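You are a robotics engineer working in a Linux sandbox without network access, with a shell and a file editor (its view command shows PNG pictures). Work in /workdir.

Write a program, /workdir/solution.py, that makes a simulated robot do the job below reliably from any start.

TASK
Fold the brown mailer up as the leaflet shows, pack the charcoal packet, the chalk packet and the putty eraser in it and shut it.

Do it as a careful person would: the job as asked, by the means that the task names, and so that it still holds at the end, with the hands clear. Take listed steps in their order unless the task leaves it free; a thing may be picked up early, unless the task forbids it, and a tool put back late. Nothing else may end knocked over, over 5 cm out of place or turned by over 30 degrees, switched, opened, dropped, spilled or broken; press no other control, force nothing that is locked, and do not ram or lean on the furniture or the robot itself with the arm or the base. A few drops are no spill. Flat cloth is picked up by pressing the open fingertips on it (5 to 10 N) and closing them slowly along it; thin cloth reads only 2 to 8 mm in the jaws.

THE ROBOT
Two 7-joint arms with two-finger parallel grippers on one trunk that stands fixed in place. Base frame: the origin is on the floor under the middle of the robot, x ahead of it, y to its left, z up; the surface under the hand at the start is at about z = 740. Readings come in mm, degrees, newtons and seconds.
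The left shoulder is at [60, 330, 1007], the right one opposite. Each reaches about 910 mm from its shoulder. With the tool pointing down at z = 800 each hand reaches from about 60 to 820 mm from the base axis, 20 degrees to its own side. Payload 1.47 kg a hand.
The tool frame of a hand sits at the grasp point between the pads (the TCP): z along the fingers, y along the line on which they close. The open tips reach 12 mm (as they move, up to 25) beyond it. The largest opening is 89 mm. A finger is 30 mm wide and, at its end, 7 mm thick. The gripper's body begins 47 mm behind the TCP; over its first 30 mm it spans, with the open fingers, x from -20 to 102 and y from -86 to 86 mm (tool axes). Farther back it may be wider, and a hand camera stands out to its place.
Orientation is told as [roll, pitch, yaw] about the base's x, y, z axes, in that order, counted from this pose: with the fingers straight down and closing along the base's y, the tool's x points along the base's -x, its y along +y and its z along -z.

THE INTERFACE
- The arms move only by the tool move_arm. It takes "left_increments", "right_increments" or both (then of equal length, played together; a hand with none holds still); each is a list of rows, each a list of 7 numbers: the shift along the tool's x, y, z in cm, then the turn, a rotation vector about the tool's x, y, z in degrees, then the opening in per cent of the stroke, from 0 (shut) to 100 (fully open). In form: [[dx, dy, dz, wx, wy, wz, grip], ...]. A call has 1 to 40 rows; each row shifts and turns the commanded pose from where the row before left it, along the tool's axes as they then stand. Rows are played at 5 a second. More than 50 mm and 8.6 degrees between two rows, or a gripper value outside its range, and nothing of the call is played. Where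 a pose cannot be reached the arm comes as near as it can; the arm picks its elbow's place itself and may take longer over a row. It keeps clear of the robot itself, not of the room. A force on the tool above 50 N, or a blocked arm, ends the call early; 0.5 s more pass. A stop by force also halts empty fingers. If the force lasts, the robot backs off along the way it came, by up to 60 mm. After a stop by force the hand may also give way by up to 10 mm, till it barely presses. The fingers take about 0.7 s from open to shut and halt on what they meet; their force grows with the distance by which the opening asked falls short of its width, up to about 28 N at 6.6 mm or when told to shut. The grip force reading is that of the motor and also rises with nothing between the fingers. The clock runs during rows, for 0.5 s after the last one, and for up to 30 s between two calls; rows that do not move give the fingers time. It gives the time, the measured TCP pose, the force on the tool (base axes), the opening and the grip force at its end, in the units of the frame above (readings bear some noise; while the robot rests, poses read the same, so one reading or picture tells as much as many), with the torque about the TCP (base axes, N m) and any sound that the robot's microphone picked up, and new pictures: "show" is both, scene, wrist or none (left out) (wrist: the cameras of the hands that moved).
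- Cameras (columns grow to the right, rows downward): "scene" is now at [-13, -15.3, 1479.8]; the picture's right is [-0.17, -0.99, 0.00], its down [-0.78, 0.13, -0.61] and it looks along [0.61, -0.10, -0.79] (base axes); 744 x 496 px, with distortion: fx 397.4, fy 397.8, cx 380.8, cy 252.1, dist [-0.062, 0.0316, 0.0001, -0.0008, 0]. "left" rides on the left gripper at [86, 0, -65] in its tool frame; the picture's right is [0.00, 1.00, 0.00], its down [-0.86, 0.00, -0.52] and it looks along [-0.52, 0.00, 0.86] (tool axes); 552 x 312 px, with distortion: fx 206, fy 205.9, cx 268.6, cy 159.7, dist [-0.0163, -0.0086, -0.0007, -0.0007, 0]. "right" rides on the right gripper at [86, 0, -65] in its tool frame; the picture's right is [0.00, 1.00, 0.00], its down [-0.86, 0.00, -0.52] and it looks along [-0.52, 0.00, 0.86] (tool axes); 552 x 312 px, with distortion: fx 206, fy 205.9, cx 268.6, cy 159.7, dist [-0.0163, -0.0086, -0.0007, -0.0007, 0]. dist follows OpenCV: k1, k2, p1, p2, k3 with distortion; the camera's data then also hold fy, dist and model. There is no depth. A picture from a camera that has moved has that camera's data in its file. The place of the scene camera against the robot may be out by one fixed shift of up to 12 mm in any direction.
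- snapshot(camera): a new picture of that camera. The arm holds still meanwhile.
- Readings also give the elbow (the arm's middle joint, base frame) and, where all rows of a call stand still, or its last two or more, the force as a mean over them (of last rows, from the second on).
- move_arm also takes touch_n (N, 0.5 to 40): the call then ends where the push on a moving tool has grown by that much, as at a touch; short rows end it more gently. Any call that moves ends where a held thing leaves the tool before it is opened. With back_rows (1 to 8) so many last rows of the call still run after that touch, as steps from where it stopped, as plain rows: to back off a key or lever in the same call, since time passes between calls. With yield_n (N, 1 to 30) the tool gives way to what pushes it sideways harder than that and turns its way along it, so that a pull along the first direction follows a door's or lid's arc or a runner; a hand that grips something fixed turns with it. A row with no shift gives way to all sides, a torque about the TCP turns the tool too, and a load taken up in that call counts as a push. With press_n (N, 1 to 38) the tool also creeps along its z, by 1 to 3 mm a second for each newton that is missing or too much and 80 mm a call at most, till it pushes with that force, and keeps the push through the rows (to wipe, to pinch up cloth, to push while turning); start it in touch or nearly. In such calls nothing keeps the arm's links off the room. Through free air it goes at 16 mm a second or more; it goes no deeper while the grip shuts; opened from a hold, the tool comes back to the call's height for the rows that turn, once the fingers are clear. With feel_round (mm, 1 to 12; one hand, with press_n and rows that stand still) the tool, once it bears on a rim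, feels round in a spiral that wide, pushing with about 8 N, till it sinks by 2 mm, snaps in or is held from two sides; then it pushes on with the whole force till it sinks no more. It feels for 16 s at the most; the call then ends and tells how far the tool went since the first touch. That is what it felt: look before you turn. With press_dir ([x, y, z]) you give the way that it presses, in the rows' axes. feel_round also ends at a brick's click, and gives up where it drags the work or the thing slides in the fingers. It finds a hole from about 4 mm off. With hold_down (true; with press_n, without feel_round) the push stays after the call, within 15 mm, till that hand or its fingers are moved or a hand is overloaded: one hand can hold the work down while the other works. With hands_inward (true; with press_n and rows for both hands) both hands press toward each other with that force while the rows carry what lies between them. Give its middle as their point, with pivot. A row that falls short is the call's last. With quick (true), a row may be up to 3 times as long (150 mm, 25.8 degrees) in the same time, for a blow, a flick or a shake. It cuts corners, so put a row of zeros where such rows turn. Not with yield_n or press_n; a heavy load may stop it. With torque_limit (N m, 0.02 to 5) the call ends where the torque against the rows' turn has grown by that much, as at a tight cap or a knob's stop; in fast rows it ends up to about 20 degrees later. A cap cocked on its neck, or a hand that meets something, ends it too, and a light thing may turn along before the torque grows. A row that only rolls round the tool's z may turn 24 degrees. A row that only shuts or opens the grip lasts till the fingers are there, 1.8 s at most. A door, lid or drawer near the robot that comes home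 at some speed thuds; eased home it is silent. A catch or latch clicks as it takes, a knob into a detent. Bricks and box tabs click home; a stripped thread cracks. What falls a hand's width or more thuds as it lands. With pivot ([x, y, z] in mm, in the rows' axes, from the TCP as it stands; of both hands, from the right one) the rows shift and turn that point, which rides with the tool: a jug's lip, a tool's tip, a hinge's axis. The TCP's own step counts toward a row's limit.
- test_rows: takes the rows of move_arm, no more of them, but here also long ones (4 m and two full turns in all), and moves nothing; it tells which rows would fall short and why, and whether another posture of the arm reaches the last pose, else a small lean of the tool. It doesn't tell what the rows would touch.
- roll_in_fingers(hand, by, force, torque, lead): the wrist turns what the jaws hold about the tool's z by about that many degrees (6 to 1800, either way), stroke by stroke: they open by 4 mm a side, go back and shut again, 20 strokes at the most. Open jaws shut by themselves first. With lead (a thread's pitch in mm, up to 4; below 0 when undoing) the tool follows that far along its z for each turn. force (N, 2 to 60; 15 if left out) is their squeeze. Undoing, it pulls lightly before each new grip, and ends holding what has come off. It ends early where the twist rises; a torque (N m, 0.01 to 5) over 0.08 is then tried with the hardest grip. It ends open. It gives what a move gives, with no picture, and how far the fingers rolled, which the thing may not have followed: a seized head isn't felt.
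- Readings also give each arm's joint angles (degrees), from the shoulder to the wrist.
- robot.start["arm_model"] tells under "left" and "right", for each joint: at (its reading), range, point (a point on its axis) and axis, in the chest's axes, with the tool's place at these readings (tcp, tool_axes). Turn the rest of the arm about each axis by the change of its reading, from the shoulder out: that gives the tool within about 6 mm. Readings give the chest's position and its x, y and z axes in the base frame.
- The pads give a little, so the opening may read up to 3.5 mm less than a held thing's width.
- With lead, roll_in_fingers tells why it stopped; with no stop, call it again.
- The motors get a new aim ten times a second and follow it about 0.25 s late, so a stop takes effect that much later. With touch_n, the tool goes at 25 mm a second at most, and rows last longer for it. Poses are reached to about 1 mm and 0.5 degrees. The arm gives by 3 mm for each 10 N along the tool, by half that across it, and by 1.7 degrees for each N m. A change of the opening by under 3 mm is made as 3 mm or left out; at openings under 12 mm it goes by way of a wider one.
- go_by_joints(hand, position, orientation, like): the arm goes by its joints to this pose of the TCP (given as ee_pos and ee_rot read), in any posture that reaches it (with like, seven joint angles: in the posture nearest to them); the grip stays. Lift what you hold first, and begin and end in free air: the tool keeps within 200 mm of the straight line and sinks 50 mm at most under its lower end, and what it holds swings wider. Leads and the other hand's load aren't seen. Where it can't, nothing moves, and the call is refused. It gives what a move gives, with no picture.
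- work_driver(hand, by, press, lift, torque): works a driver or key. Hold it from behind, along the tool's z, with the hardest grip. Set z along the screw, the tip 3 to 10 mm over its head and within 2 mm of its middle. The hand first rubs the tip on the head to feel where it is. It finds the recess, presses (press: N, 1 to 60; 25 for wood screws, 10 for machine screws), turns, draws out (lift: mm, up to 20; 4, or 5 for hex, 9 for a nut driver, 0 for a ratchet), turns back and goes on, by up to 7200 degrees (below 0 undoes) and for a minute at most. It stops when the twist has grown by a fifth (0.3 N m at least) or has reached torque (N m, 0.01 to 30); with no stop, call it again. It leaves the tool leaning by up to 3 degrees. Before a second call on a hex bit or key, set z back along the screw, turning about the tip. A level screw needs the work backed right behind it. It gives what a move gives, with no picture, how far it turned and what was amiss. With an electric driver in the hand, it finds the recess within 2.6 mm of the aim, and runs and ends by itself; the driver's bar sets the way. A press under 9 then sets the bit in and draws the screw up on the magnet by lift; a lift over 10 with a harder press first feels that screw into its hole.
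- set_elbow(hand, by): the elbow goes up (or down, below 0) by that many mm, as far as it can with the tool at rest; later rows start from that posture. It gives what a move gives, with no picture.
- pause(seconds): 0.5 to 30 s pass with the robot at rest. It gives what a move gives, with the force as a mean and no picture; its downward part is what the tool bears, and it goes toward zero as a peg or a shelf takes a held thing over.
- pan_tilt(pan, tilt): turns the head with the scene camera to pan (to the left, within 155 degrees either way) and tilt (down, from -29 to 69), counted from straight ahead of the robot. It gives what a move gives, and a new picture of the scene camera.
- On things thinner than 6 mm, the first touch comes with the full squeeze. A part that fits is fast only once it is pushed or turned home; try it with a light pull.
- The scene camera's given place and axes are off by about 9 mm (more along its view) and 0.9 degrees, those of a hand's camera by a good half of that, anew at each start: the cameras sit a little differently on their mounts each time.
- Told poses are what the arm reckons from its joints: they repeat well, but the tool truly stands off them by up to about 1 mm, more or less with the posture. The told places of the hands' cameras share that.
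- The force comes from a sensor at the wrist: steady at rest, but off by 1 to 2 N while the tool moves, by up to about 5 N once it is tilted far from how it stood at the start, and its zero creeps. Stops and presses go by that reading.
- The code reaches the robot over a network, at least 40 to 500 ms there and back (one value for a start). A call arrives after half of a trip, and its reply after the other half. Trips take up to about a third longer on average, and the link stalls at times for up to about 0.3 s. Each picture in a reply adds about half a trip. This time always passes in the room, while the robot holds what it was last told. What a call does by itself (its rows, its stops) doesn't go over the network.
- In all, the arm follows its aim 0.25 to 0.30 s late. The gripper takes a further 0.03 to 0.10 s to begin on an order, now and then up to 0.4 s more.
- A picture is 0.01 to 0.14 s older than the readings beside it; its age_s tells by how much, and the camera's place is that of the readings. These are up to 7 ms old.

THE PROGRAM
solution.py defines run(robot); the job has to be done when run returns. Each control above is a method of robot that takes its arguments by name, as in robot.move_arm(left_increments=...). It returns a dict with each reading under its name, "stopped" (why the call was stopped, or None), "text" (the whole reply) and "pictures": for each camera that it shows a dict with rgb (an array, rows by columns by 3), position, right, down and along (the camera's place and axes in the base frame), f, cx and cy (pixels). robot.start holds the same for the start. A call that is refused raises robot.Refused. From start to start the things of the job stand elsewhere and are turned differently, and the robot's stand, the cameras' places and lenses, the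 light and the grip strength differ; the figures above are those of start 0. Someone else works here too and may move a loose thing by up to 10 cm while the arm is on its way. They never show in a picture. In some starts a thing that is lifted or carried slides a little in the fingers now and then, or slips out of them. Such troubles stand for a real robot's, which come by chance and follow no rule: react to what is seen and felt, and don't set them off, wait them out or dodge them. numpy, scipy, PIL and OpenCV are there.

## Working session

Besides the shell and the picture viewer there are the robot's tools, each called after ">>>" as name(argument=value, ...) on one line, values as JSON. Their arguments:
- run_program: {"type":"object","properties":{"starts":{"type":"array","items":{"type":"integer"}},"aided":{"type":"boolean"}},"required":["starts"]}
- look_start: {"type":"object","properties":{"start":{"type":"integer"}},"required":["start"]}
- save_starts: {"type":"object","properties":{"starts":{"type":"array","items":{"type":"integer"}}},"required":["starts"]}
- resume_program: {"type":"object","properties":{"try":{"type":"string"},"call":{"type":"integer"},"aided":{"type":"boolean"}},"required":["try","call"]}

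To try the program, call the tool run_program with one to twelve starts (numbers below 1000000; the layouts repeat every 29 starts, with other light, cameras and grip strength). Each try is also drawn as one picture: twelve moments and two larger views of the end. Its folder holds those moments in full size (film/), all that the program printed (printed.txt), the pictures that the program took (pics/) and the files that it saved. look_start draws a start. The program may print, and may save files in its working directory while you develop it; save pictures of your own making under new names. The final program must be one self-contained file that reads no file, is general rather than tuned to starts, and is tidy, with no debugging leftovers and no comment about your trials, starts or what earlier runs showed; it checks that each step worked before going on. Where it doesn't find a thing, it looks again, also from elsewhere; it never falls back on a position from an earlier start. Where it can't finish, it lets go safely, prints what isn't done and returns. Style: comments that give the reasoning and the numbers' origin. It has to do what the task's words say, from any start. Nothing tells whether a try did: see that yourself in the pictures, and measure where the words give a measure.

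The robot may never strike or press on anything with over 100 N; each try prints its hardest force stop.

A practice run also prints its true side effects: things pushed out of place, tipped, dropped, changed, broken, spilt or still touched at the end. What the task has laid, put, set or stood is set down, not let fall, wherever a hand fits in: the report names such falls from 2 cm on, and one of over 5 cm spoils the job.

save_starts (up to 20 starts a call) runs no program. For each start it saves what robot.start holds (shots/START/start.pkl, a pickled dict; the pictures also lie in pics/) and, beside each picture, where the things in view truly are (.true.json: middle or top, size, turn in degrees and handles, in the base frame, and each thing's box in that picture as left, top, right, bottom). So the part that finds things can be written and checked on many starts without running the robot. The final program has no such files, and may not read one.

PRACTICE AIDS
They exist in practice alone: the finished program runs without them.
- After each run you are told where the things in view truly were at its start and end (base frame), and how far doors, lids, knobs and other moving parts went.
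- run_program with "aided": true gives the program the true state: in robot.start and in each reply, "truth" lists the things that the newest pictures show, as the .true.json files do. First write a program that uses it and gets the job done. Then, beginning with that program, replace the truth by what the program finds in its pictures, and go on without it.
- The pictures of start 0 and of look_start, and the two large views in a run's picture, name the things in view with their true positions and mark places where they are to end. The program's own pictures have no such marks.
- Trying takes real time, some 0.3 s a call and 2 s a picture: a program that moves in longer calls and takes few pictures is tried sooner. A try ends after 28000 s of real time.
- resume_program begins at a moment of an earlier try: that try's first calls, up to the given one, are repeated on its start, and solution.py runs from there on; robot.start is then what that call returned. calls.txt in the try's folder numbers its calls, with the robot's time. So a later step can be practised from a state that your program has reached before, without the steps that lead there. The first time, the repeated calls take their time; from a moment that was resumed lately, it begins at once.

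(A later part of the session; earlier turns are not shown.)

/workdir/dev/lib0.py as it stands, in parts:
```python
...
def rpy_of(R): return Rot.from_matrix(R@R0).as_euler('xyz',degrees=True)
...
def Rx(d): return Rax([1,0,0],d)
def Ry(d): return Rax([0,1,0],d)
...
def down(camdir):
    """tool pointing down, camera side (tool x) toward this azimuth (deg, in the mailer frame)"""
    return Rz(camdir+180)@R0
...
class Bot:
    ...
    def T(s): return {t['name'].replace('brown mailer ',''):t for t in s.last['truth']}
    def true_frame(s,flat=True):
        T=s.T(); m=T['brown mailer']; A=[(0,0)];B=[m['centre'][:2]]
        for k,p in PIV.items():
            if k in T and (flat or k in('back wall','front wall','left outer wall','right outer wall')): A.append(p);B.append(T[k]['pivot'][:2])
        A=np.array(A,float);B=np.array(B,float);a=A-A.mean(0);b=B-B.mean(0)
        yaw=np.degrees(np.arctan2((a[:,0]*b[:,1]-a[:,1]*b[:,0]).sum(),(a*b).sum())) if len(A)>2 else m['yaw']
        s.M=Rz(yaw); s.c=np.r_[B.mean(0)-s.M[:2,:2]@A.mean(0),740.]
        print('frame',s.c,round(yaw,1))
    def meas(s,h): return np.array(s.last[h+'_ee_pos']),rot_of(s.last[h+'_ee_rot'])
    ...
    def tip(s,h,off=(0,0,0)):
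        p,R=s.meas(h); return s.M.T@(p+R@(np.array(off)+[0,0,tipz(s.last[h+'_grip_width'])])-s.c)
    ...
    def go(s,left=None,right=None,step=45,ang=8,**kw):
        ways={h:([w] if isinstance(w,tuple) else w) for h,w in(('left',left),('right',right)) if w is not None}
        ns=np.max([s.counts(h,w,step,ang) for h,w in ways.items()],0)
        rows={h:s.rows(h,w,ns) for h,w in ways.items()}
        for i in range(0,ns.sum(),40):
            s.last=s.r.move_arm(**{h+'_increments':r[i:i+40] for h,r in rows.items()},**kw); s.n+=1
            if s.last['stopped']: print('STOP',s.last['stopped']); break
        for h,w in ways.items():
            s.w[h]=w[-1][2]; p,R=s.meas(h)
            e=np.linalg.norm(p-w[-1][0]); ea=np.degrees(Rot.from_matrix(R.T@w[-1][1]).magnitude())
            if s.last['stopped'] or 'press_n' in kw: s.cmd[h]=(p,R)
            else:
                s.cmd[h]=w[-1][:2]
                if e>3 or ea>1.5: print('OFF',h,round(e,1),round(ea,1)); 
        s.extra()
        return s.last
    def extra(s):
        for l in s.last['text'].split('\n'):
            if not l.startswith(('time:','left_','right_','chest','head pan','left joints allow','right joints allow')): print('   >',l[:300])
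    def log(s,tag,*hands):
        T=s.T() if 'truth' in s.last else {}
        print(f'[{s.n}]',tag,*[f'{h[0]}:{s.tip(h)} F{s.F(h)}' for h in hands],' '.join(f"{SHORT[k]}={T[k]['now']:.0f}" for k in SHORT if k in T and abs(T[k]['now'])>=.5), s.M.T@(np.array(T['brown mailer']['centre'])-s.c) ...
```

>>> run_program(starts=[27], aided=true)

```text
start 27: the program ran to its end; ended at 29 s after 16 calls; force stops 0; side effects: none; picture: runs/005_start27/film.png
truly, at the start (base frame, mm): brown mailer middle [489.0, 147.0, 741.0], turned -90.0 degrees; charcoal packet middle [591.0, -275.0, 757.0], turned -101.0 degrees; brown mailer inside top [493.0, 147.0, 743.0], turned -90.0 degrees; chalk packet middle [507.0, -254.0, 757.0], turned -104.0 degrees; putty eraser middle [428.0, -234.0, 757.0], turned -107.0 degrees; brown mailer back wall middle [577.0, 147.0, 741.0], turned to -0.0 degrees (shut 90.0, open 0.0); brown mailer left back ear middle [575.0, 260.0, 741.0], turned to 0.0 degrees (shut 90.0, open 0.0); brown mailer left outer wall middle [489.0, 277.0, 741.0], turned to -0.0 degrees (shut 90.0, open 0.0); brown mailer lid middle [663.0, 147.0, 741.0], turned to -0.0 degrees (shut 90.0, open 0.0); brown mailer left lid wing middle [662.0, 256.0, 741.0], turned to 0.0 degrees (shut 90.0, open 0.0); brown mailer left wall top middle [489.0, 317.0, 741.0], turned to 0.0 degrees (shut 90.0, open 0.0); brown mailer front wall middle [401.0, 147.0, 741.0], turned to -0.0 degrees (shut 90.0, open 0.0); brown mailer right back ear middle [575.0, 35.0, 741.0], turned to 0.0 degrees (shut 90.0, open 0.0); brown mailer left front ear middle [402.0, 260.0, 741.0], turned to -0.0 degrees (shut 90.0, open 0.0); brown mailer right outer wall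 middle [488.0, 17.0, 741.0], turned to -0.0 degrees (shut 90.0, open 0.0); brown mailer left inner wall middle [489.0, 356.0, 741.0], turned to 0.0 degrees (shut 90.0, open 0.0)
truly, at the end (base frame, mm): brown mailer middle [489.0, 147.0, 741.0], turned -90.0 degrees; charcoal packet middle [591.0, -275.0, 757.0], turned -101.0 degrees; brown mailer inside top [493.0, 147.0, 743.0], turned -90.0 degrees; chalk packet middle [507.0, -254.0, 757.0], turned -104.0 degrees; putty eraser middle [428.0, -234.0, 757.0], turned -107.0 degrees; brown mailer right front ear middle [402.0, 35.0, 741.0], turned to -0.0 degrees (shut 90.0, open 0.0); brown mailer right outer wall middle [488.0, 17.0, 741.0], turned to -0.0 degrees (shut 90.0, open 0.0); brown mailer right wall top middle [488.0, -23.0, 741.0], turned to 0.0 degrees (shut 90.0, open 0.0); brown mailer front wall middle [401.0, 147.0, 741.0], turned to -0.0 degrees (shut 90.0, open 0.0); brown mailer right inner wall middle [488.0, -61.0, 741.0], turned to 0.0 degrees (shut 90.0, open 0.0); brown mailer right back ear middle [575.0, 35.0, 741.0], turned to 0.0 degrees (shut 90.0, open 0.0); brown mailer back wall middle [577.0, 147.0, 741.0], turned to -0.0 degrees (shut 90.0, open 0.0); brown mailer left front ear middle [402.0, 260.0, 741.0], turned to -0.0 degrees (shut 90.0, open 0.0); brown mailer left outer wall middle [489.0, 277.0, 741.0], turned to -0.0 degrees (shut 90.0, open 0.0); brown mailer right lid wing middle [662.0, 38.0, 741.0], turned to 0.0 degrees (shut 90.0, open 0.0); brown mailer left back ear middle [575.0, 260.0, 741.0], turned to 0.0 degrees (shut 90.0, open 0.0)
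truly, parts that move: brown mailer back wall turns from 90 (shut) to 0 (open) degrees: -0 at the start, -0 to -0 on the way, -0 at the end; brown mailer left back ear turns from 90 (shut) to 0 (open) degrees: 0 at the start, 0 to 0 on the way, 0 at the end; brown mailer left outer wall turns from 90 (shut) to 0 (open) degrees: -0 at the start, -0 to -0 on the way, -0 at the end; brown mailer lid turns from 90 (shut) to 0 (open) degrees: -0 at the start, -0 to -0 on the way, -0 at the end; brown mailer left lid wing turns from 90 (shut) to 0 (open) degrees: 0 at the start, 0 to 0 on the way, 0 at the end; brown mailer left wall top turns from 90 (shut) to 0 (open) degrees: 0 at the start, 0 to 0 on the way, 0 at the end; brown mailer front wall turns from 90 (shut) to 0 (open) degrees: -0 at the start, -0 to -0 on the way, -0 at the end; brown mailer right back ear turns from 90 (shut) to 0 (open) degrees: 0 at the start, 0 to 0 on the way, 0 at the end
frame [488.7 147.2 740. ] -90.1
OFF left 31.5 31.4
OFF right 62.0 0.2
   > left hand out of reach, approached as far as the arm can: row 9 (row 9: joint 2, 7 at its end (1 is at the shoulder); short by 8.0 mm and 8.0 degrees)
OFF left 133.3 31.5
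   > left hand out of reach, approached as far as the arm can: row 1 (row 1: joint 2, 7 at its end (1 is at the shoulder); short by 22.0 mm and 1.0 degrees)
OFF left 133.8 32.5
[3] touch l:[-51.   10.2 131.8] F[-0.2  0.1  0.4]  [0.2 0.3 1. ]
OFF left 134.0 32.5
[4] zero row l:[-51.   10.2 132. ] F[-0.2  0.1  0.5]  [0.2 0.3 1. ]
OFF left 132.0 31.8
[5] down2 l:[-39.4  43.9 256.2] F[ 0.  -0.2  0.1]  [0.2 0.3 1. ]
OFF left 132.9 31.8
[6] zero row l:[-39.5  43.  257.3] F[0.1 0.  0.1]  [0.2 0.3 1. ]
OFF left 132.8 31.8
[7] zero row l:[-39.4  43.  257.2] F[ 0.1 -0.1  0. ]  [0.2 0.3 1. ]
OFF right 62.0 0.2
[8] above l:[-39.3  42.9 257.2] F[-0.3  0.1  0.3] r:[ 112.6 -129.4   38.9] F[-0.3 -0.1  0.3]  [0.2 0.3 1. ]
OFF right 62.2 0.1
[9] touch l:[-39.4  43.  257.2] F[-0.1 -0.   0.2] r:[ 112.7 -129.5   24.3] F[0.1 0.  0.2]  [0.2 0.3 1. ]
OFF right 62.2 0.1
[10] up l:[-39.5  43.  257.2] F[-0.   0.3  0. ] r:[ 112.6 -129.1   54.2] F[0.4 0.6 0.3]  [0.2 0.3 1. ]
OFF right 62.1 0.1
[11] edge l:[-39.4  43.  257.2] F[-0.1  0.2  0.2] r:[ 112.6 -114.9   54.3] F[ 0.  -0.1  0.2]  [0.2 0.3 1. ]
OFF right 62.3 0.1
[12] 4 l:[-39.4  42.9 257.2] F[-0.1 -0.   0.2] r:[112.9 -98.7  57.3] F[-0.   0.1  0.2]  [0.2 0.3 1. ]
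OFF right 62.4 0.1
[13] 8 l:[-39.4  43.  257.2] F[0.2 0.1 0.1] r:[112.9 -98.8  61.1] F[0. 0. 0.]  [0.2 0.3 1. ]
OFF right 62.3 0.1
[14] 15 l:[-39.4  43.  257.2] F[-0.   0.1  0.2] r:[112.6 -96.9  66.8] F[0.1 0.  0.1]  [0.2 0.3 1. ]
OFF right 62.2 0.1
[15] 25 l:[-39.4  43.  257.2] F[-0.2 -0.   0.2] r:[112.6 -94.   74.4] F[0.  0.  0.1]  [0.2 0.3 1. ]
OFF right 62.4 0.1
[16] 40 l:[-39.4  43.  257.2] F[-0.1 -0.   0.2] r:[112.7 -87.8  85.3] F[0.  0.  0.1]  [0.2 0.3 1. ]
```

```bash
cd /workdir; cat runs/$(ls runs | tail -1)/printed.txt
```

```text
frame [488.7 147.2 740. ] -90.1
OFF left 31.5 31.4
OFF right 62.0 0.2
   > left hand out of reach, approached as far as the arm can: row 9 (row 9: joint 2, 7 at its end (1 is at the shoulder); short by 8.0 mm and 8.0 degrees)
OFF left 133.3 31.5
   > left hand out of reach, approached as far as the arm can: row 1 (row 1: joint 2, 7 at its end (1 is at the shoulder); short by 22.0 mm and 1.0 degrees)
OFF left 133.8 32.5
[3] touch l:[-51.   10.2 131.8] F[-0.2  0.1  0.4]  [0.2 0.3 1. ]
OFF left 134.0 32.5
[4] zero row l:[-51.   10.2 132. ] F[-0.2  0.1  0.5]  [0.2 0.3 1. ]
OFF left 132.0 31.8
[5] down2 l:[-39.4  43.9 256.2] F[ 0.  -0.2  0.1]  [0.2 0.3 1. ]
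OFF left 132.9 31.8
[6] zero row l:[-39.5  43.  257.3] F[0.1 0.  0.1]  [0.2 0.3 1. ]
OFF left 132.8 31.8
[7] zero row l:[-39.4  43.  257.2] F[ 0.1 -0.1  0. ]  [0.2 0.3 1. ]
OFF right 62.0 0.2
[8] above l:[-39.3  42.9 257.2] F[-0.3  0.1  0.3] r:[ 112.6 -129.4   38.9] F[-0.3 -0.1  0.3]  [0.2 0.3 1. ]
OFF right 62.2 0.1
[9] touch l:[-39.4  43.  257.2] F[-0.1 -0.   0.2] r:[ 112.7 -129.5   24.3] F[0.1 0.  0.2]  [0.2 0.3 1. ]
OFF right 62.2 0.1
[10] up l:[-39.5  43.  257.2] F[-0.   0.3  0. ] r:[ 112.6 -129.1   54.2] F[0.4 0.6 0.3]  [0.2 0.3 1. ]
OFF right 62.1 0.1
[11] edge l:[-39.4  43.  257.2] F[-0.1  0.2  0.2] r:[ 112.6 -114.9   54.3] F[ 0.  -0.1  0.2]  [0.2 0.3 1. ]
OFF right 62.3 0.1
[12] 4 l:[-39.4  42.9 257.2] F[-0.1 -0.   0.2] r:[112.9 -98.7  57.3] F[-0.   0.1  0.2]  [0.2 0.3 1. ]
OFF right 62.4 0.1
[13] 8 l:[-39.4  43.  257.2] F[0.2 0.1 0.1] r:[112.9 -98.8  61.1] F[0. 0. 0.]  [0.2 0.3 1. ]
OFF right 62.3 0.1
[14] 15 l:[-39.4  43.  257.2] F[-0.   0.1  0.2] r:[112.6 -96.9  66.8] F[0.1 0.  0.1]  [0.2 0.3 1. ]
OFF right 62.2 0.1
[15] 25 l:[-39.4  43.  257.2] F[-0.2 -0.   0.2] r:[112.6 -94.   74.4] F[0.  0.  0.1]  [0.2 0.3 1. ]
OFF right 62.4 0.1
[16] 40 l:[-39.4  43.  257.2] F[-0.1 -0.   0.2] r:[112.7 -87.8  85.3] F[0.  0.  0.1]  [0.2 0.3 1. ]
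```

```bash
cd /workdir; cat > dev/kin.py <<'E'
def skew(a): return np.array([[0,-a[2],a[1]],[a[2],0,-a[0]],[-a[1],a[0],0]])
def rotvec(R):
    v=np.array([R[2,1]-R[1,2],R[0,2]-R[2,0],R[1,0]-R[0,1]])/2; s=np.linalg.norm(v); c=(np.trace(R)-1)/2
    if s<1e-6 and c<0: return Rot.from_matrix(R).as_rotvec()
    return v*(np.arctan2(s,c)/s if s>1e-9 else 1)
class Arm:
    def __init__(s,start,h):
        m=start['arm_model'][h]; C=np.array(start['chest axes']).T; o=np.array(start['chest position'])
        s.h=h; s.side=1 if h=='left' else -1
        s.q0=np.radians(m['at']); s.lim=np.radians(m['range']); s.pt=np.array(m['point'])@C.T+o; ax=np.array(m['axis'])@C.T
        s.ax=ax/np.linalg.norm(ax,axis=1)[:,None]; s.K=np.array([skew(a) for a in s.ax]); s.K2=s.K@s.K
        s.tcp=C@m['tcp']+o; s.R=C@np.array(m['tool_axes']).T
    def fk(s,q):
        d=q-s.q0; E=np.eye(3)+np.sin(d)[:,None,None]*s.K+(1-np.cos(d))[:,None,None]*s.K2
        R=np.eye(3);t=np.zeros(3);P=np.empty((7,3));A=np.empty((7,3))
        for i in range(7):
            P[i]=R@s.pt[i]+t; A[i]=R@s.ax[i]; R=R@E[i]; t=P[i]-R@s.pt[i]
        return R@s.tcp+t,R@s.R,P,A
    def ik(s,p,R,q,iters=40):
        q=q.copy()
        for _ in range(iters):
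            x,Q,P,A=s.fk(q); e=np.r_[(p-x)/300,rotvec(R@Q.T)]
            if np.abs(e).max()<1e-3: return q
            J=np.vstack([np.cross(A,x-P).T/300,A.T]); d=J.T@np.linalg.solve(J@J.T+1e-3*np.eye(6),e)
            q+=d*min(1,.5/np.abs(d).max())
        return None
    def margin(s,q): return np.degrees(np.minimum(q-s.lim[:,0],s.lim[:,1]-q))
    def solutions(s,p,R,n=40):
        rng=np.random.default_rng(0); out=[]
        for _ in range(n):
            q=s.ik(p,R,rng.uniform(s.lim[:,0],s.lim[:,1]))
            if q is None: continue
            q=(q+np.pi)%(2*np.pi)-np.pi
            if s.margin(q).min()>0: out.append(q)
        return out
E
python3 - <<'E'
exec(open('/workdir/dev/lib0.py').read()); exec(open('/workdir/dev/kin.py').read())
import time
for k in range(29):
    st=pickle.load(open(f'/workdir/shots/{k}/start.pkl','rb'))
    print(k,np.round(st['left_joint angles']),np.round(st['left_elbow']),np.round(st['right_joint angles']),np.round(st['right_elbow'])) if k<14 else 0
st=pickle.load(open(f'/workdir/shots/7/start.pkl','rb'))
a=Arm(st,'left'); x,R,P,A=a.fk(np.radians([136.2, -47.8, -101.9, 121.9, -84.5, 53.2, -99.9])); print(x,rpy_of(R),P)
for h in ['left','right']:
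  a=Arm(st,h); x,R,P,A=a.fk(np.zeros(7)); print(h,x,rpy_of(R),P,A)
E
```

```text
0 [  24.   -1.    2.  105.    0.   76. -154.] [ 100.  310. 1301.] [ -60.   38.   84.   97.  -38.   81. -150.] [ 198. -462. 1235.]
1 [  39.  -18.  -15.  122.   -5.   75. -154.] [  37.  366. 1302.] [  82.  -27.  -51.  126.  -22.   73. -139.] [  85. -440. 1282.]
2 [  43.  -15.   -5.  117.   -1.   78. -142.] [  44.  351. 1303.] [  73.  -44.  -42.  128.  -28.   88. -139.] [  43. -508. 1245.]
3 [ 110.  -50.  -82.  100.  -50.   90. -147.] [ 184.  520. 1200.] [ 117.  -40.  -89.  104.  -41.   80. -143.] [ 192. -472. 1233.]
4 [  29.   -4.    2.  107.    0.   76. -149.] [  89.  312. 1303.] [  70.  -39.  -59.  126.  -34.   78. -155.] [  46. -500. 1251.]
5 [  51.  -10.  -22.  116.   -4.   73. -149.] [  74.  343. 1304.] [  93.  -47.  -52.  116.  -36.   96. -133.] [ 111. -520. 1230.]
6 [  88.  -31.  -65.  124.  -30.   73. -145.] [ 102.  465. 1269.] [  83.  -17.  -51.  119.  -14.   73. -142.] [  94. -389. 1297.]
7 [  98.  -48.  -66.  120.  -43.   86. -134.] [ 137.  525. 1218.] [ 105.  -44.  -85.  109.  -45.   79. -148.] [ 162. -509. 1222.]
8 [  34.   -6.  -18.  121.   -2.   65. -163.] [  83.  334. 1304.] [  84.  -18.  -52.  123.  -15.   69. -142.] [  95. -393. 1296.]
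9 [  42.   -9.  -14.  120.   -2.   68. -151.] [  73.  335. 1304.] [ 101.  -35.  -87.  110.  -36.   76. -155.] [ 143. -482. 1249.]
10 [  41.   -8.    1.  112.    0.   76. -138.] [  70.  320. 1304.] [-60. -38.  46. 130.  27.  80. 154.] [  17. -179. 1260.]
11 [   9.    1.    2.  114.    0.   65. -169.] [ 114.  319. 1299.] [ -73.   53.  100.  107.  -52.   88. -143.] [ 177. -532. 1192.]
12 [  61.  -25.  -23.  120.  -10.   84. -139.] [  39.  411. 1293.] [  74.  -41.  -41.  124.  -26.   90. -140.] [  48. -497. 1253.]
13 [  38.  -22.  -16.  127.   -6.   74. -156.] [  20.  380. 1298.] [  84.  -17.  -52.  123.  -15.   68. -142.] [  95. -390. 1296.]
[570.3 111.8 849.7] [  0.  -25.1  -0.1] [[  60.2  330.1 1007. ]
 [  60.2  330.1 1007. ]
 [ 216.8  480.4 1203.8]
 [ 257.6  448.3 1195.8]
 [ 453.9  186.7 1067.7]
 [ 453.9  186.7 1067.7]
 [ 506.7  111.9  985.4]]
left [ -40.7  330.1 1889.3] [180.  -0.  -0.] [[  60.2  330.1 1007. ]
 [  60.2  330.1 1007. ]
 [  60.2  330.1 1300. ]
 [ 112.7  330.1 1300. ]
 [  35.2  330.1 1642.5]
 [  35.2  330.1 1642.5]
 [ -40.8  330.1 1739.5]] [[ 0.  0. -1.]
 [-0.  1.  0.]
 [-0. -0. -1.]
 [ 0.  1. -0.]
 [ 0.  0. -1.]
 [ 0.  1. -0.]
 [ 0. -0. -1.]]
right [ -40.9 -329.8 1889.3] [-180.   -0.   -0.] [[  60.2 -329.9 1007. ]
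 [  60.2 -329.9 1007. ]
 [  60.2 -329.9 1300. ]
 [ 112.7 -330.  1300. ]
 [  35.1 -329.9 1642.5]
 [  35.1 -329.9 1642.5]
 [ -40.9 -329.8 1739.5]] [[ 0.  0.  1.]
 [ 0.  1.  0.]
 [-0. -0.  1.]
 [ 0.  1. -0.]
 [-0.  0.  1.]
 [ 0.  1. -0.]
 [-0. -0.  1.]]
```

View /workdir/runs/005_start27/film.png

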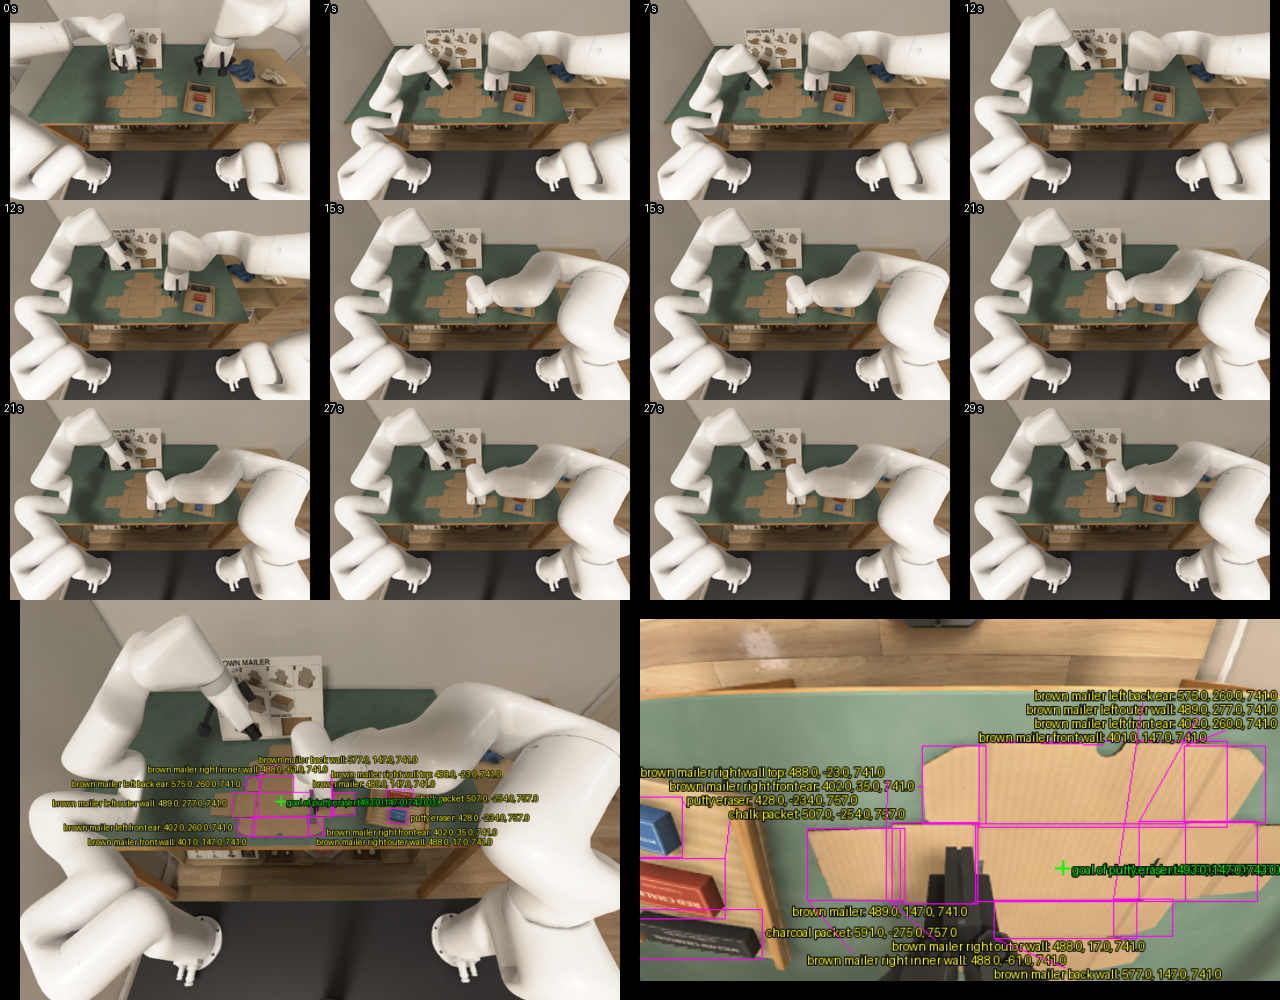

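```bash
cd /workdir; cat >> dev/kin.py <<'E'
def posture_cost(a,q):
    x,R,P,A=a.fk(q); m=a.margin(q)
    axis=P[4]-P[0]; axis/=np.linalg.norm(axis); e=P[3]-P[0]; e-=axis*(e@axis)
    up=np.array([0,0,1.])-axis*axis[2]; up/=np.linalg.norm(up); out=np.cross(up,axis)*a.side
    sw=np.degrees(np.arctan2(e@out,e@up))
    return ((sw-35)/40)**2+(np.maximum(0,35-m)**2).sum()/200+(max(0,20-abs(np.degrees(q[1])))/20)**2+(max(0,25-np.degrees(q[5]))/20)**2
def best_posture(a,p,R,now):
    S=a.solutions(p,R,80)
    return min(S,key=lambda q:posture_cost(a,q)+0.05*np.abs(q-now).sum())
def place(b,h,pose):
    a=Arm(b.r.start,h) if not hasattr(b,'arms') else b.arms[h]
    q=best_posture(a,pose[0],pose[1],np.radians(b.last[h+'_joint angles']))
    if abs(b.w[h]-pose[2])>1: b.go(**{h:(*b.cmd[h],pose[2])})
    b.last=b.r.go_by_joints(hand=h,position=[float(x) for x in pose[0]],orientation=[float(x) for x in rpy_of(pose[1])],like=[float(x) for x in np.degrees(q)]); b.n+=1
    b.cmd[h]=b.meas(h); b.extra()
    print('place',h,np.degrees(q).round(),np.round(b.last[h+'_joint angles']),(b.cmd[h][0]-pose[0]))
E
python3 - <<'E'
s=open('/workdir/dev/lib0.py').read()
s=s.replace("if e>3 or ea>1.5: print('OFF',h,round(e,1),round(ea,1)); ","if e>3 or ea>1.5: print('OFF',h,round(e,1),round(ea,1))\n                if e>8 or ea>4: s.cmd[h]=(p,R)")
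open('/workdir/dev/lib0.py','w').write(s)
E
cat > mk.sh <<'E'
#!/bin/bash
cat /workdir/dev/lib0.py /workdir/dev/kin.py - > /workdir/solution.py
E
chmod +x mk.sh; ./mk.sh <<'E'
def run(robot):
    b=Bot(robot); b.true_frame()
    RL=Ry(-25)@down(90); RR=Ry(0)@down(-90)
    place(b,'left',b.P([-70,0,200],RL)); place(b,'right',b.P([150,-140,200],RR))
    b.go(left=b.P([-60,0,20],RL))
    b.go(left=b.P([-60,0,0],RL),touch_n=4,step=3); b.log('touch','left')
    b.go(left=(*b.cmd['left'],0)); b.log('zero row','left')
    t=b.tip('left')
    b.go(left=b.P(t-[0,0,2],RL)); b.log('down2','left')
    b.go(left=(*b.cmd['left'],0)); b.log('zero row','left')
    b.go(left=(*b.cmd['left'],0)); b.log('zero row','left')
    b.go(right=[b.P([60,-145,120],RR),b.P([60,-145,10],RR)],show='both'); b.log('above','left','right')
    b.go(right=b.P([60,-145,-5],RR),touch_n=2,step=2); b.log('touch','left','right')
    z=b.tip('right')[2]+0.7
    b.go(right=b.P([60,-145,z],RR)); b.log('up','left','right')
    b.go(right=b.P([60,-130,z],RR),touch_n=3,step=1.5,show='wrist'); b.log('edge','left','right')
    t=b.tip('right'); r=-51.5-(t[1]+15)-0.5
    for a in [4,8,15,25,40]:
        b.go(right=b.P([60,-51.5-r*np.cos(np.radians(a))-15,z+r*np.sin(np.radians(a))],RR),step=3,show='wrist'); b.log(a,'left','right')
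E
```

```text
(no output)
```

>>> run_program(starts=[27], aided=true)

```text
start 27: the program ran to its end; ended at 33 s after 19 calls; force stops 0; side effects: mailer is still touched; picture: runs/006_start27/film.png
truly, at the start (base frame, mm): brown mailer middle [489.0, 147.0, 741.0], turned -90.0 degrees; charcoal packet middle [591.0, -275.0, 757.0], turned -101.0 degrees; brown mailer inside top [493.0, 147.0, 743.0], turned -90.0 degrees; chalk packet middle [507.0, -254.0, 757.0], turned -104.0 degrees; putty eraser middle [428.0, -234.0, 757.0], turned -107.0 degrees; brown mailer back wall middle [577.0, 147.0, 741.0], turned to -0.0 degrees (shut 90.0, open 0.0); brown mailer left back ear middle [575.0, 260.0, 741.0], turned to 0.0 degrees (shut 90.0, open 0.0); brown mailer left outer wall middle [489.0, 277.0, 741.0], turned to -0.0 degrees (shut 90.0, open 0.0); brown mailer lid middle [663.0, 147.0, 741.0], turned to -0.0 degrees (shut 90.0, open 0.0); brown mailer left lid wing middle [662.0, 256.0, 741.0], turned to 0.0 degrees (shut 90.0, open 0.0); brown mailer left wall top middle [489.0, 317.0, 741.0], turned to 0.0 degrees (shut 90.0, open 0.0); brown mailer front wall middle [401.0, 147.0, 741.0], turned to -0.0 degrees (shut 90.0, open 0.0); brown mailer right back ear middle [575.0, 35.0, 741.0], turned to 0.0 degrees (shut 90.0, open 0.0); brown mailer left front ear middle [402.0, 260.0, 741.0], turned to -0.0 degrees (shut 90.0, open 0.0); brown mailer right outer wall middle [488.0, 17.0, 741.0], turned to -0.0 degrees (shut 90.0, open 0.0); brown mailer left inner wall middle [489.0, 356.0, 741.0], turned to 0.0 degrees (shut 90.0, open 0.0)
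truly, at the end (base frame, mm): brown mailer middle [495.0, 149.0, 741.0], turned -88.0 degrees; charcoal packet middle [591.0, -275.0, 757.0], turned -101.0 degrees; brown mailer inside top [499.0, 149.0, 743.0], turned -88.0 degrees; chalk packet middle [507.0, -254.0, 757.0], turned -104.0 degrees; putty eraser middle [428.0, -234.0, 757.0], turned -107.0 degrees; brown mailer left outer wall middle [490.0, 278.0, 742.0], turned to 0.0 degrees (shut 90.0, open 0.0); brown mailer front wall middle [408.0, 145.0, 742.0], turned to 0.1 degrees (shut 90.0, open 0.0); brown mailer right front ear middle [414.0, 32.0, 742.0], turned to 0.0 degrees (shut 90.0, open 0.0); brown mailer left front ear middle [404.0, 258.0, 742.0], turned to 0.0 degrees (shut 90.0, open 0.0); brown mailer left back ear middle [577.0, 265.0, 742.0], turned to 0.0 degrees (shut 90.0, open 0.0); brown mailer left wall top middle [489.0, 318.0, 742.0], turned to -0.0 degrees (shut 90.0, open 0.0); brown mailer back wall middle [584.0, 152.0, 741.0], turned to -0.0 degrees (shut 90.0, open 0.0); brown mailer left inner wall middle [487.0, 357.0, 742.0], turned to -0.0 degrees (shut 90.0, open 0.0); brown mailer right outer wall middle [501.0, 19.0, 741.0], turned to -0.0 degrees (shut 90.0, open 0.0); brown mailer right wall top middle [502.0, -21.0, 741.0], turned to 0.0 degrees (shut 90.0, open 0.0); brown mailer left lid wing middle [664.0, 264.0, 742.0], turned to 0.0 degrees (shut 90.0, open 0.0)
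truly, parts that move: brown mailer back wall turns from 90 (shut) to 0 (open) degrees: -0 at the start, -0 to -0 on the way, -0 at the end; brown mailer left back ear turns from 90 (shut) to 0 (open) degrees: 0 at the start, 0 to 0 on the way, 0 at the end; brown mailer left outer wall turns from 90 (shut) to 0 (open) degrees: -0 at the start, -0 to -0 on the way, 0 at the end; brown mailer lid turns from 90 (shut) to 0 (open) degrees: -0 at the start, -0 to -0 on the way, 0 at the end; brown mailer left lid wing turns from 90 (shut) to 0 (open) degrees: 0 at the start, 0 to 0 on the way, 0 at the end; brown mailer left wall top turns from 90 (shut) to 0 (open) degrees: 0 at the start, 0 to 0 on the way, -0 at the end; brown mailer front wall turns from 90 (shut) to 0 (open) degrees: -0 at the start, -0 to 0.1 on the way, 0.1 at the end; brown mailer right back ear turns from 90 (shut) to 0 (open) degrees: 0 at the start, 0 to 0 on the way, 0 at the end
frame [488.7 147.2 740. ] -90.1
place left [ 92. -48. -76. 127. -26.  60.  30.] [ 91. -45. -76. 128. -23.  59.  28.] [ 0.1  0.  -0.4]
place right [ 131.  -27.  -73.  123.  -28.   68. -109.] [ 130.  -25.  -73.  123.  -26.   68. -110.] [-0.7  0.6  0. ]
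STOP stopped in row 7 (left hand): the force on the tool changed by as much as was asked; the commanded pose now lies on the row's line, as far along as the tool got
   > stopped in row 7 (left hand): the force on the tool changed by as much as was asked; the commanded pose now lies on the row's line, as far along as the tool got
[6] touch l:[-59.9   0.3   4.7] F[-0.2 -0.2  1. ]  [0.2 0.3 1. ]
[7] zero row l:[-59.9   0.3   4.7] F[0.5 0.5 1.1]  [0.2 0.3 1. ]
[8] down2 l:[-59.9   0.3   4.3] F[-0.4 -1.   4.7]  [0.2 0.3 1. ]
[9] zero row l:[-59.9   0.3   4.3] F[-0.3 -1.1  4.7]  [0.2 0.3 1. ]
[10] zero row l:[-59.9   0.3   4.3] F[-0.4 -1.2  4.7]  [0.2 0.3 1. ]
[11] above l:[-59.9   0.3   4.3] F[-0.6 -1.1  5. ] r:[  60.  -144.6   10.4] F[0.1 0.1 0.1]  [0.2 0.3 1. ]
STOP stopped in row 7 (right hand): the force on the tool changed by as much as was asked; the commanded pose now lies on the row's line, as far along as the tool got
   > stopped in row 7 (right hand): the force on the tool changed by as much as was asked; the commanded pose now lies on the row's line, as far along as the tool got
[12] touch l:[-59.9   0.3   4.7] F[0.1 0.1 1.5] r:[  59.9 -144.1    0.5] F[-0.2 -0.   0.5]  [0.2 0.3 1. ]
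[13] up l:[-59.9   0.3   4.7] F[0.2 0.2 1.5] r:[  60.2 -145.5    0.4] F[-0.   0.2  0.2]  [0.2 0.3 1. ]
[14] edge l:[-60.1   0.4   4.7] F[-0.5  0.6  1.3] r:[  60.7 -130.2    1.4] F[ 0.6 -1.3  0.5]  [-1.8  6.3  1. ]
[15] 4 l:[-60.    0.3   4.7] F[-0.5  0.3  1.7] r:[  59.8 -129.8    5.6] F[ 0.2  0.  -0.1]  [-1.8  6.3  1. ]
[16] 8 l:[-60.    0.3   4.7] F[-0.3  0.1  1.4] r:[  60.1 -130.2   10.2] F[0.1 0.1 0.2]  [-1.8  6.3  1. ]
[17] 15 l:[-60.    0.3   4.7] F[-0.4  0.1  1.5] r:[  60.2 -127.4   17.5] F[0. 0. 0.]  [-1.8  6.3  1. ]
[18] 25 l:[-60.    0.3   4.7] F[-0.4 -0.1  1.5] r:[  60.4 -124.5   27.3] F[ 0.  -0.4 -0.2]  [-1.8  6.3  1. ]
[19] 40 l:[-60.    0.3   4.7] F[-0.4 -0.   1.4] r:[  60.6 -115.1   41.5] F[-0.2 -0.1 -0.1]  [-1.8  6.3  1. ]
```

```bash
cd /workdir; python3 - <<'E'
s=open('/workdir/dev/lib0.py').read()
s=s.replace("if s.last['stopped']: print('STOP',s.last['stopped']); break","if s.last['stopped']: break")
s=s.replace("print('   >',l[:300])","print('   >',l[:60] if 'as was asked' in l else l[:300])")
s+='''
    def still(s,h,n=3,**kw): return s.go(**{h:[(*s.cmd[h],s.w[h])]*n},**kw)
    def hold(s,h,n=15,d=(0,0,-1)):
        s.still(h,5,press_n=n,hold_down=True,press_dir=[float(x) for x in s.cmd[h][1].T@s.M@np.array(d,float)])
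'''
open('/workdir/dev/lib0.py','w').write(s)
E
./mk.sh <<'E'
def run(robot):
    b=Bot(robot); b.true_frame()
    RL=Ry(-25)@down(90); RR=Ry(0)@down(-90)
    place(b,'left',b.P([-70,0,200],RL)); place(b,'right',b.P([150,-140,200],RR))
    b.go(left=b.P([-60,0,8],RL))
    b.hold('left',20); b.log('hold','left')
    b.go(right=[b.P([60,-150,120],RR),b.P([60,-150,10],RR)],show='both'); b.log('above','left','right')
    b.go(right=b.P([60,-150,-5],RR),touch_n=2,step=2); b.log('touch','left','right')
    z=b.tip('right')[2]+0.5
    b.go(right=b.P([60,-150,z],RR)); b.log('up','left','right')
    b.go(right=b.P([60,-130,z],RR),touch_n=4,step=1.5,show='wrist'); b.log('edge','left','right')
    t=b.tip('right'); r=-51.5-(t[1]+15)-1
    for a in [0,4,8,15,25,40]:
        b.go(right=b.P([60,-51.5-r*np.cos(np.radians(a))-15,z+r*np.sin(np.radians(a))],RR),step=3,show='wrist'); b.log(a,'left','right')
E
```

```text
(no output)
```

>>> run_program(starts=[27], aided=true)

```text
start 27: the program ran to its end; ended at 32 s after 16 calls; force stops 0; side effects: mailer is still touched; picture: runs/007_start27/film.png
truly, at the start (base frame, mm): brown mailer middle [489.0, 147.0, 741.0], turned -90.0 degrees; charcoal packet middle [591.0, -275.0, 757.0], turned -101.0 degrees; brown mailer inside top [493.0, 147.0, 743.0], turned -90.0 degrees; chalk packet middle [507.0, -254.0, 757.0], turned -104.0 degrees; putty eraser middle [428.0, -234.0, 757.0], turned -107.0 degrees; brown mailer back wall middle [577.0, 147.0, 741.0], turned to -0.0 degrees (shut 90.0, open 0.0); brown mailer left back ear middle [575.0, 260.0, 741.0], turned to 0.0 degrees (shut 90.0, open 0.0); brown mailer left outer wall middle [489.0, 277.0, 741.0], turned to -0.0 degrees (shut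 90.0, open 0.0); brown mailer lid middle [663.0, 147.0, 741.0], turned to -0.0 degrees (shut 90.0, open 0.0); brown mailer left lid wing middle [662.0, 256.0, 741.0], turned to 0.0 degrees (shut 90.0, open 0.0); brown mailer left wall top middle [489.0, 317.0, 741.0], turned to 0.0 degrees (shut 90.0, open 0.0); brown mailer front wall middle [401.0, 147.0, 741.0], turned to -0.0 degrees (shut 90.0, open 0.0); brown mailer right back ear middle [575.0, 35.0, 741.0], turned to 0.0 degrees (shut 90.0, open 0.0); brown mailer left front ear middle [402.0, 260.0, 741.0], turned to -0.0 degrees (shut 90.0, open 0.0); brown mailer right outer wall middle [488.0, 17.0, 741.0], turned to -0.0 degrees (shut 90.0, open 0.0); brown mailer left inner wall middle [489.0, 356.0, 741.0], turned to 0.0 degrees (shut 90.0, open 0.0)
truly, at the end (base frame, mm): brown mailer middle [491.0, 147.0, 741.0], turned -90.0 degrees; charcoal packet middle [591.0, -275.0, 757.0], turned -101.0 degrees; brown mailer inside top [495.0, 147.0, 743.0], turned -90.0 degrees; chalk packet middle [507.0, -254.0, 757.0], turned -104.0 degrees; putty eraser middle [428.0, -234.0, 757.0], turned -107.0 degrees; brown mailer left outer wall middle [490.0, 277.0, 742.0], turned to 0.0 degrees (shut 90.0, open 0.0); brown mailer right front ear middle [405.0, 33.0, 742.0], turned to 0.0 degrees (shut 90.0, open 0.0); brown mailer front wall middle [403.0, 146.0, 742.0], turned to 0.5 degrees (shut 90.0, open 0.0); brown mailer left back ear middle [577.0, 260.0, 742.0], turned to 0.0 degrees (shut 90.0, open 0.0); brown mailer left front ear middle [404.0, 259.0, 742.0], turned to 0.0 degrees (shut 90.0, open 0.0); brown mailer left wall top middle [490.0, 317.0, 742.0], turned to -0.0 degrees (shut 90.0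, open 0.0); brown mailer back wall middle [579.0, 147.0, 741.0], turned to 0.0 degrees (shut 90.0, open 0.0); brown mailer left inner wall middle [489.0, 356.0, 742.0], turned to -0.0 degrees (shut 90.0, open 0.0); brown mailer right outer wall middle [492.0, 17.0, 741.0], turned to -0.0 degrees (shut 90.0, open 0.0); brown mailer left lid wing middle [664.0, 257.0, 742.0], turned to 0.0 degrees (shut 90.0, open 0.0); brown mailer right wall top middle [492.0, -23.0, 741.0], turned to 0.0 degrees (shut 90.0, open 0.0)
truly, parts that move: brown mailer back wall turns from 90 (shut) to 0 (open) degrees: -0 at the start, -0 to -0 on the way, 0 at the end; brown mailer left back ear turns from 90 (shut) to 0 (open) degrees: 0 at the start, 0 to 0 on the way, 0 at the end; brown mailer left outer wall turns from 90 (shut) to 0 (open) degrees: -0 at the start, -0 to -0 on the way, 0 at the end; brown mailer lid turns from 90 (shut) to 0 (open) degrees: -0 at the start, -0 to -0 on the way, -0 at the end; brown mailer left lid wing turns from 90 (shut) to 0 (open) degrees: 0 at the start, 0 to 0 on the way, 0 at the end; brown mailer left wall top turns from 90 (shut) to 0 (open) degrees: 0 at the start, 0 to 0 on the way, -0 at the end; brown mailer front wall turns from 90 (shut) to 0 (open) degrees: -0 at the start, -0 to 3.3 on the way, 0.5 at the end; brown mailer right back ear turns from 90 (shut) to 0 (open) degrees: 0 at the start, 0 to 0 on the way, 0 at the end
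frame [488.7 147.2 740. ] -90.1
place left [ 92. -48. -76. 127. -26.  60.  30.] [ 91. -45. -76. 128. -23.  59.  27.] [-0.2 -0.1  0.2]
place right [ 131.  -27.  -73.  123.  -28.   68. -109.] [ 130.  -25.  -73.  123.  -26.   68. -110.] [ 0.1 -0.1  0.5]
[6] hold l:[-60.    0.3   3.5] F[-3.6 -5.8 20. ]  [0.2 0.3 1. ]
[7] above l:[-60.    0.4   3.5] F[-3.4 -5.8 20. ] r:[  58.9 -150.5    9.2] F[0.1 0.  0.1]  [0.2 0.3 1. ]
   > stopped in row 7 (right hand): the force on the tool changed
[8] touch l:[-60.    0.4   3.5] F[-3.1 -5.6 19.7] r:[  59.6 -150.6    0.5] F[0.1 0.  0.3]  [0.2 0.3 1. ]
[9] up l:[-60.    0.4   3.5] F[-3.6 -5.4 19.4] r:[  59.7 -149.     0.9] F[0.1 0.3 0.3]  [0.2 0.3 1. ]
   > stopped in row 12 (right hand): the force on the tool change
[10] edge l:[-59.9   1.3   3.4] F[-2.6 -3.9 19. ] r:[  60.3 -137.8    0.6] F[ 0.  -0.1  0.2]  [0.2 1.3 1. ]
[11] 0 l:[-59.9   1.3   3.4] F[-2.6 -3.9 19. ] r:[  59.4 -136.8    1. ] F[ 0.3 -3.1  0.7]  [0.2 1.3 1. ]
[12] 4 l:[-59.8   1.5   3.4] F[-2.3 -3.2 18.7] r:[  59.9 -136.5    5.4] F[ 0.2 -2.6 -0.9] F=3 [0.2 2.3 1. ]
[13] 8 l:[-59.7   1.7   3.4] F[-1.3 -3.8 20.5] r:[  59.4 -135.9   10.2] F[0.1 0.1 0.1] F=0 [0.2 2.3 1. ]
[14] 15 l:[-59.7   1.7   3.4] F[-1.6 -3.9 20.7] r:[  59.9 -133.8   19.3] F[ 0.  -0.1  0.1] F=0 [0.2 2.3 1. ]
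[15] 25 l:[-59.7   1.7   3.4] F[-1.5 -3.9 20.7] r:[  60.2 -129.7   30.7] F[0.1 0.1 0.1] F=0 [0.2 2.3 1. ]
[16] 40 l:[-59.7   1.7   3.4] F[-1.6 -4.  20.6] r:[  59.  -120.5   45.8] F[0.1 0.  0. ] F=0 [0.2 2.3 1. ]
```

```bash
cd /workdir; cat >> dev/lib0.py <<'E'
    def dir(s,h,d): return [float(x) for x in s.cmd[h][1].T@s.M@(np.array(d,float)/np.linalg.norm(d))]
E
./mk.sh <<'E'
def run(robot):
    b=Bot(robot); b.true_frame()
    RL=Rx(-25)@down(90); RR=Ry(0)@down(-90)
    place(b,'left',b.P([-70,30,200],RL,88)); place(b,'right',b.P([150,-140,200],RR))
    b.go(left=b.P([0,40,8+15*.42],RL,88))
    b.hold('left',20); b.log('hold','left')
    b.go(right=[b.P([30,-150,120],RR),b.P([30,-150,10],RR)],show='both'); b.log('above','left','right')
    b.go(right=b.P([30,-150,-5],RR),touch_n=2,step=2); b.log('touch','left','right')
    z=b.tip('right')[2]+0.5
    b.go(right=b.P([30,-141,z],RR)); b.log('up','left','right')
    b.still('right',5,press_n=7,press_dir=b.dir('right',[0,1,0]),show='wrist'); b.log('edge','left','right')
    for k in range(4):
        t=b.tip('right')
        b.go(right=b.P(t+[0,0,6],RR),step=1.5,press_n=7,press_dir=b.dir('right',[0,1,0]),show='wrist'); b.log('lift','left','right')
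        if b.T().get('front wall',{}).get('now',0)>12: break
    for v in [-120,-105,-90]:
        t=b.tip('right')
        b.go(right=b.P([30,v,t[2]+5],RR),step=3,show='both'); b.log(v,'left','right')
    b.go(right=b.P([30,-150,b.tip('right')[2]],RR),step=5,show='both'); b.log('free','left','right')
E
```

```text
(no output)
```

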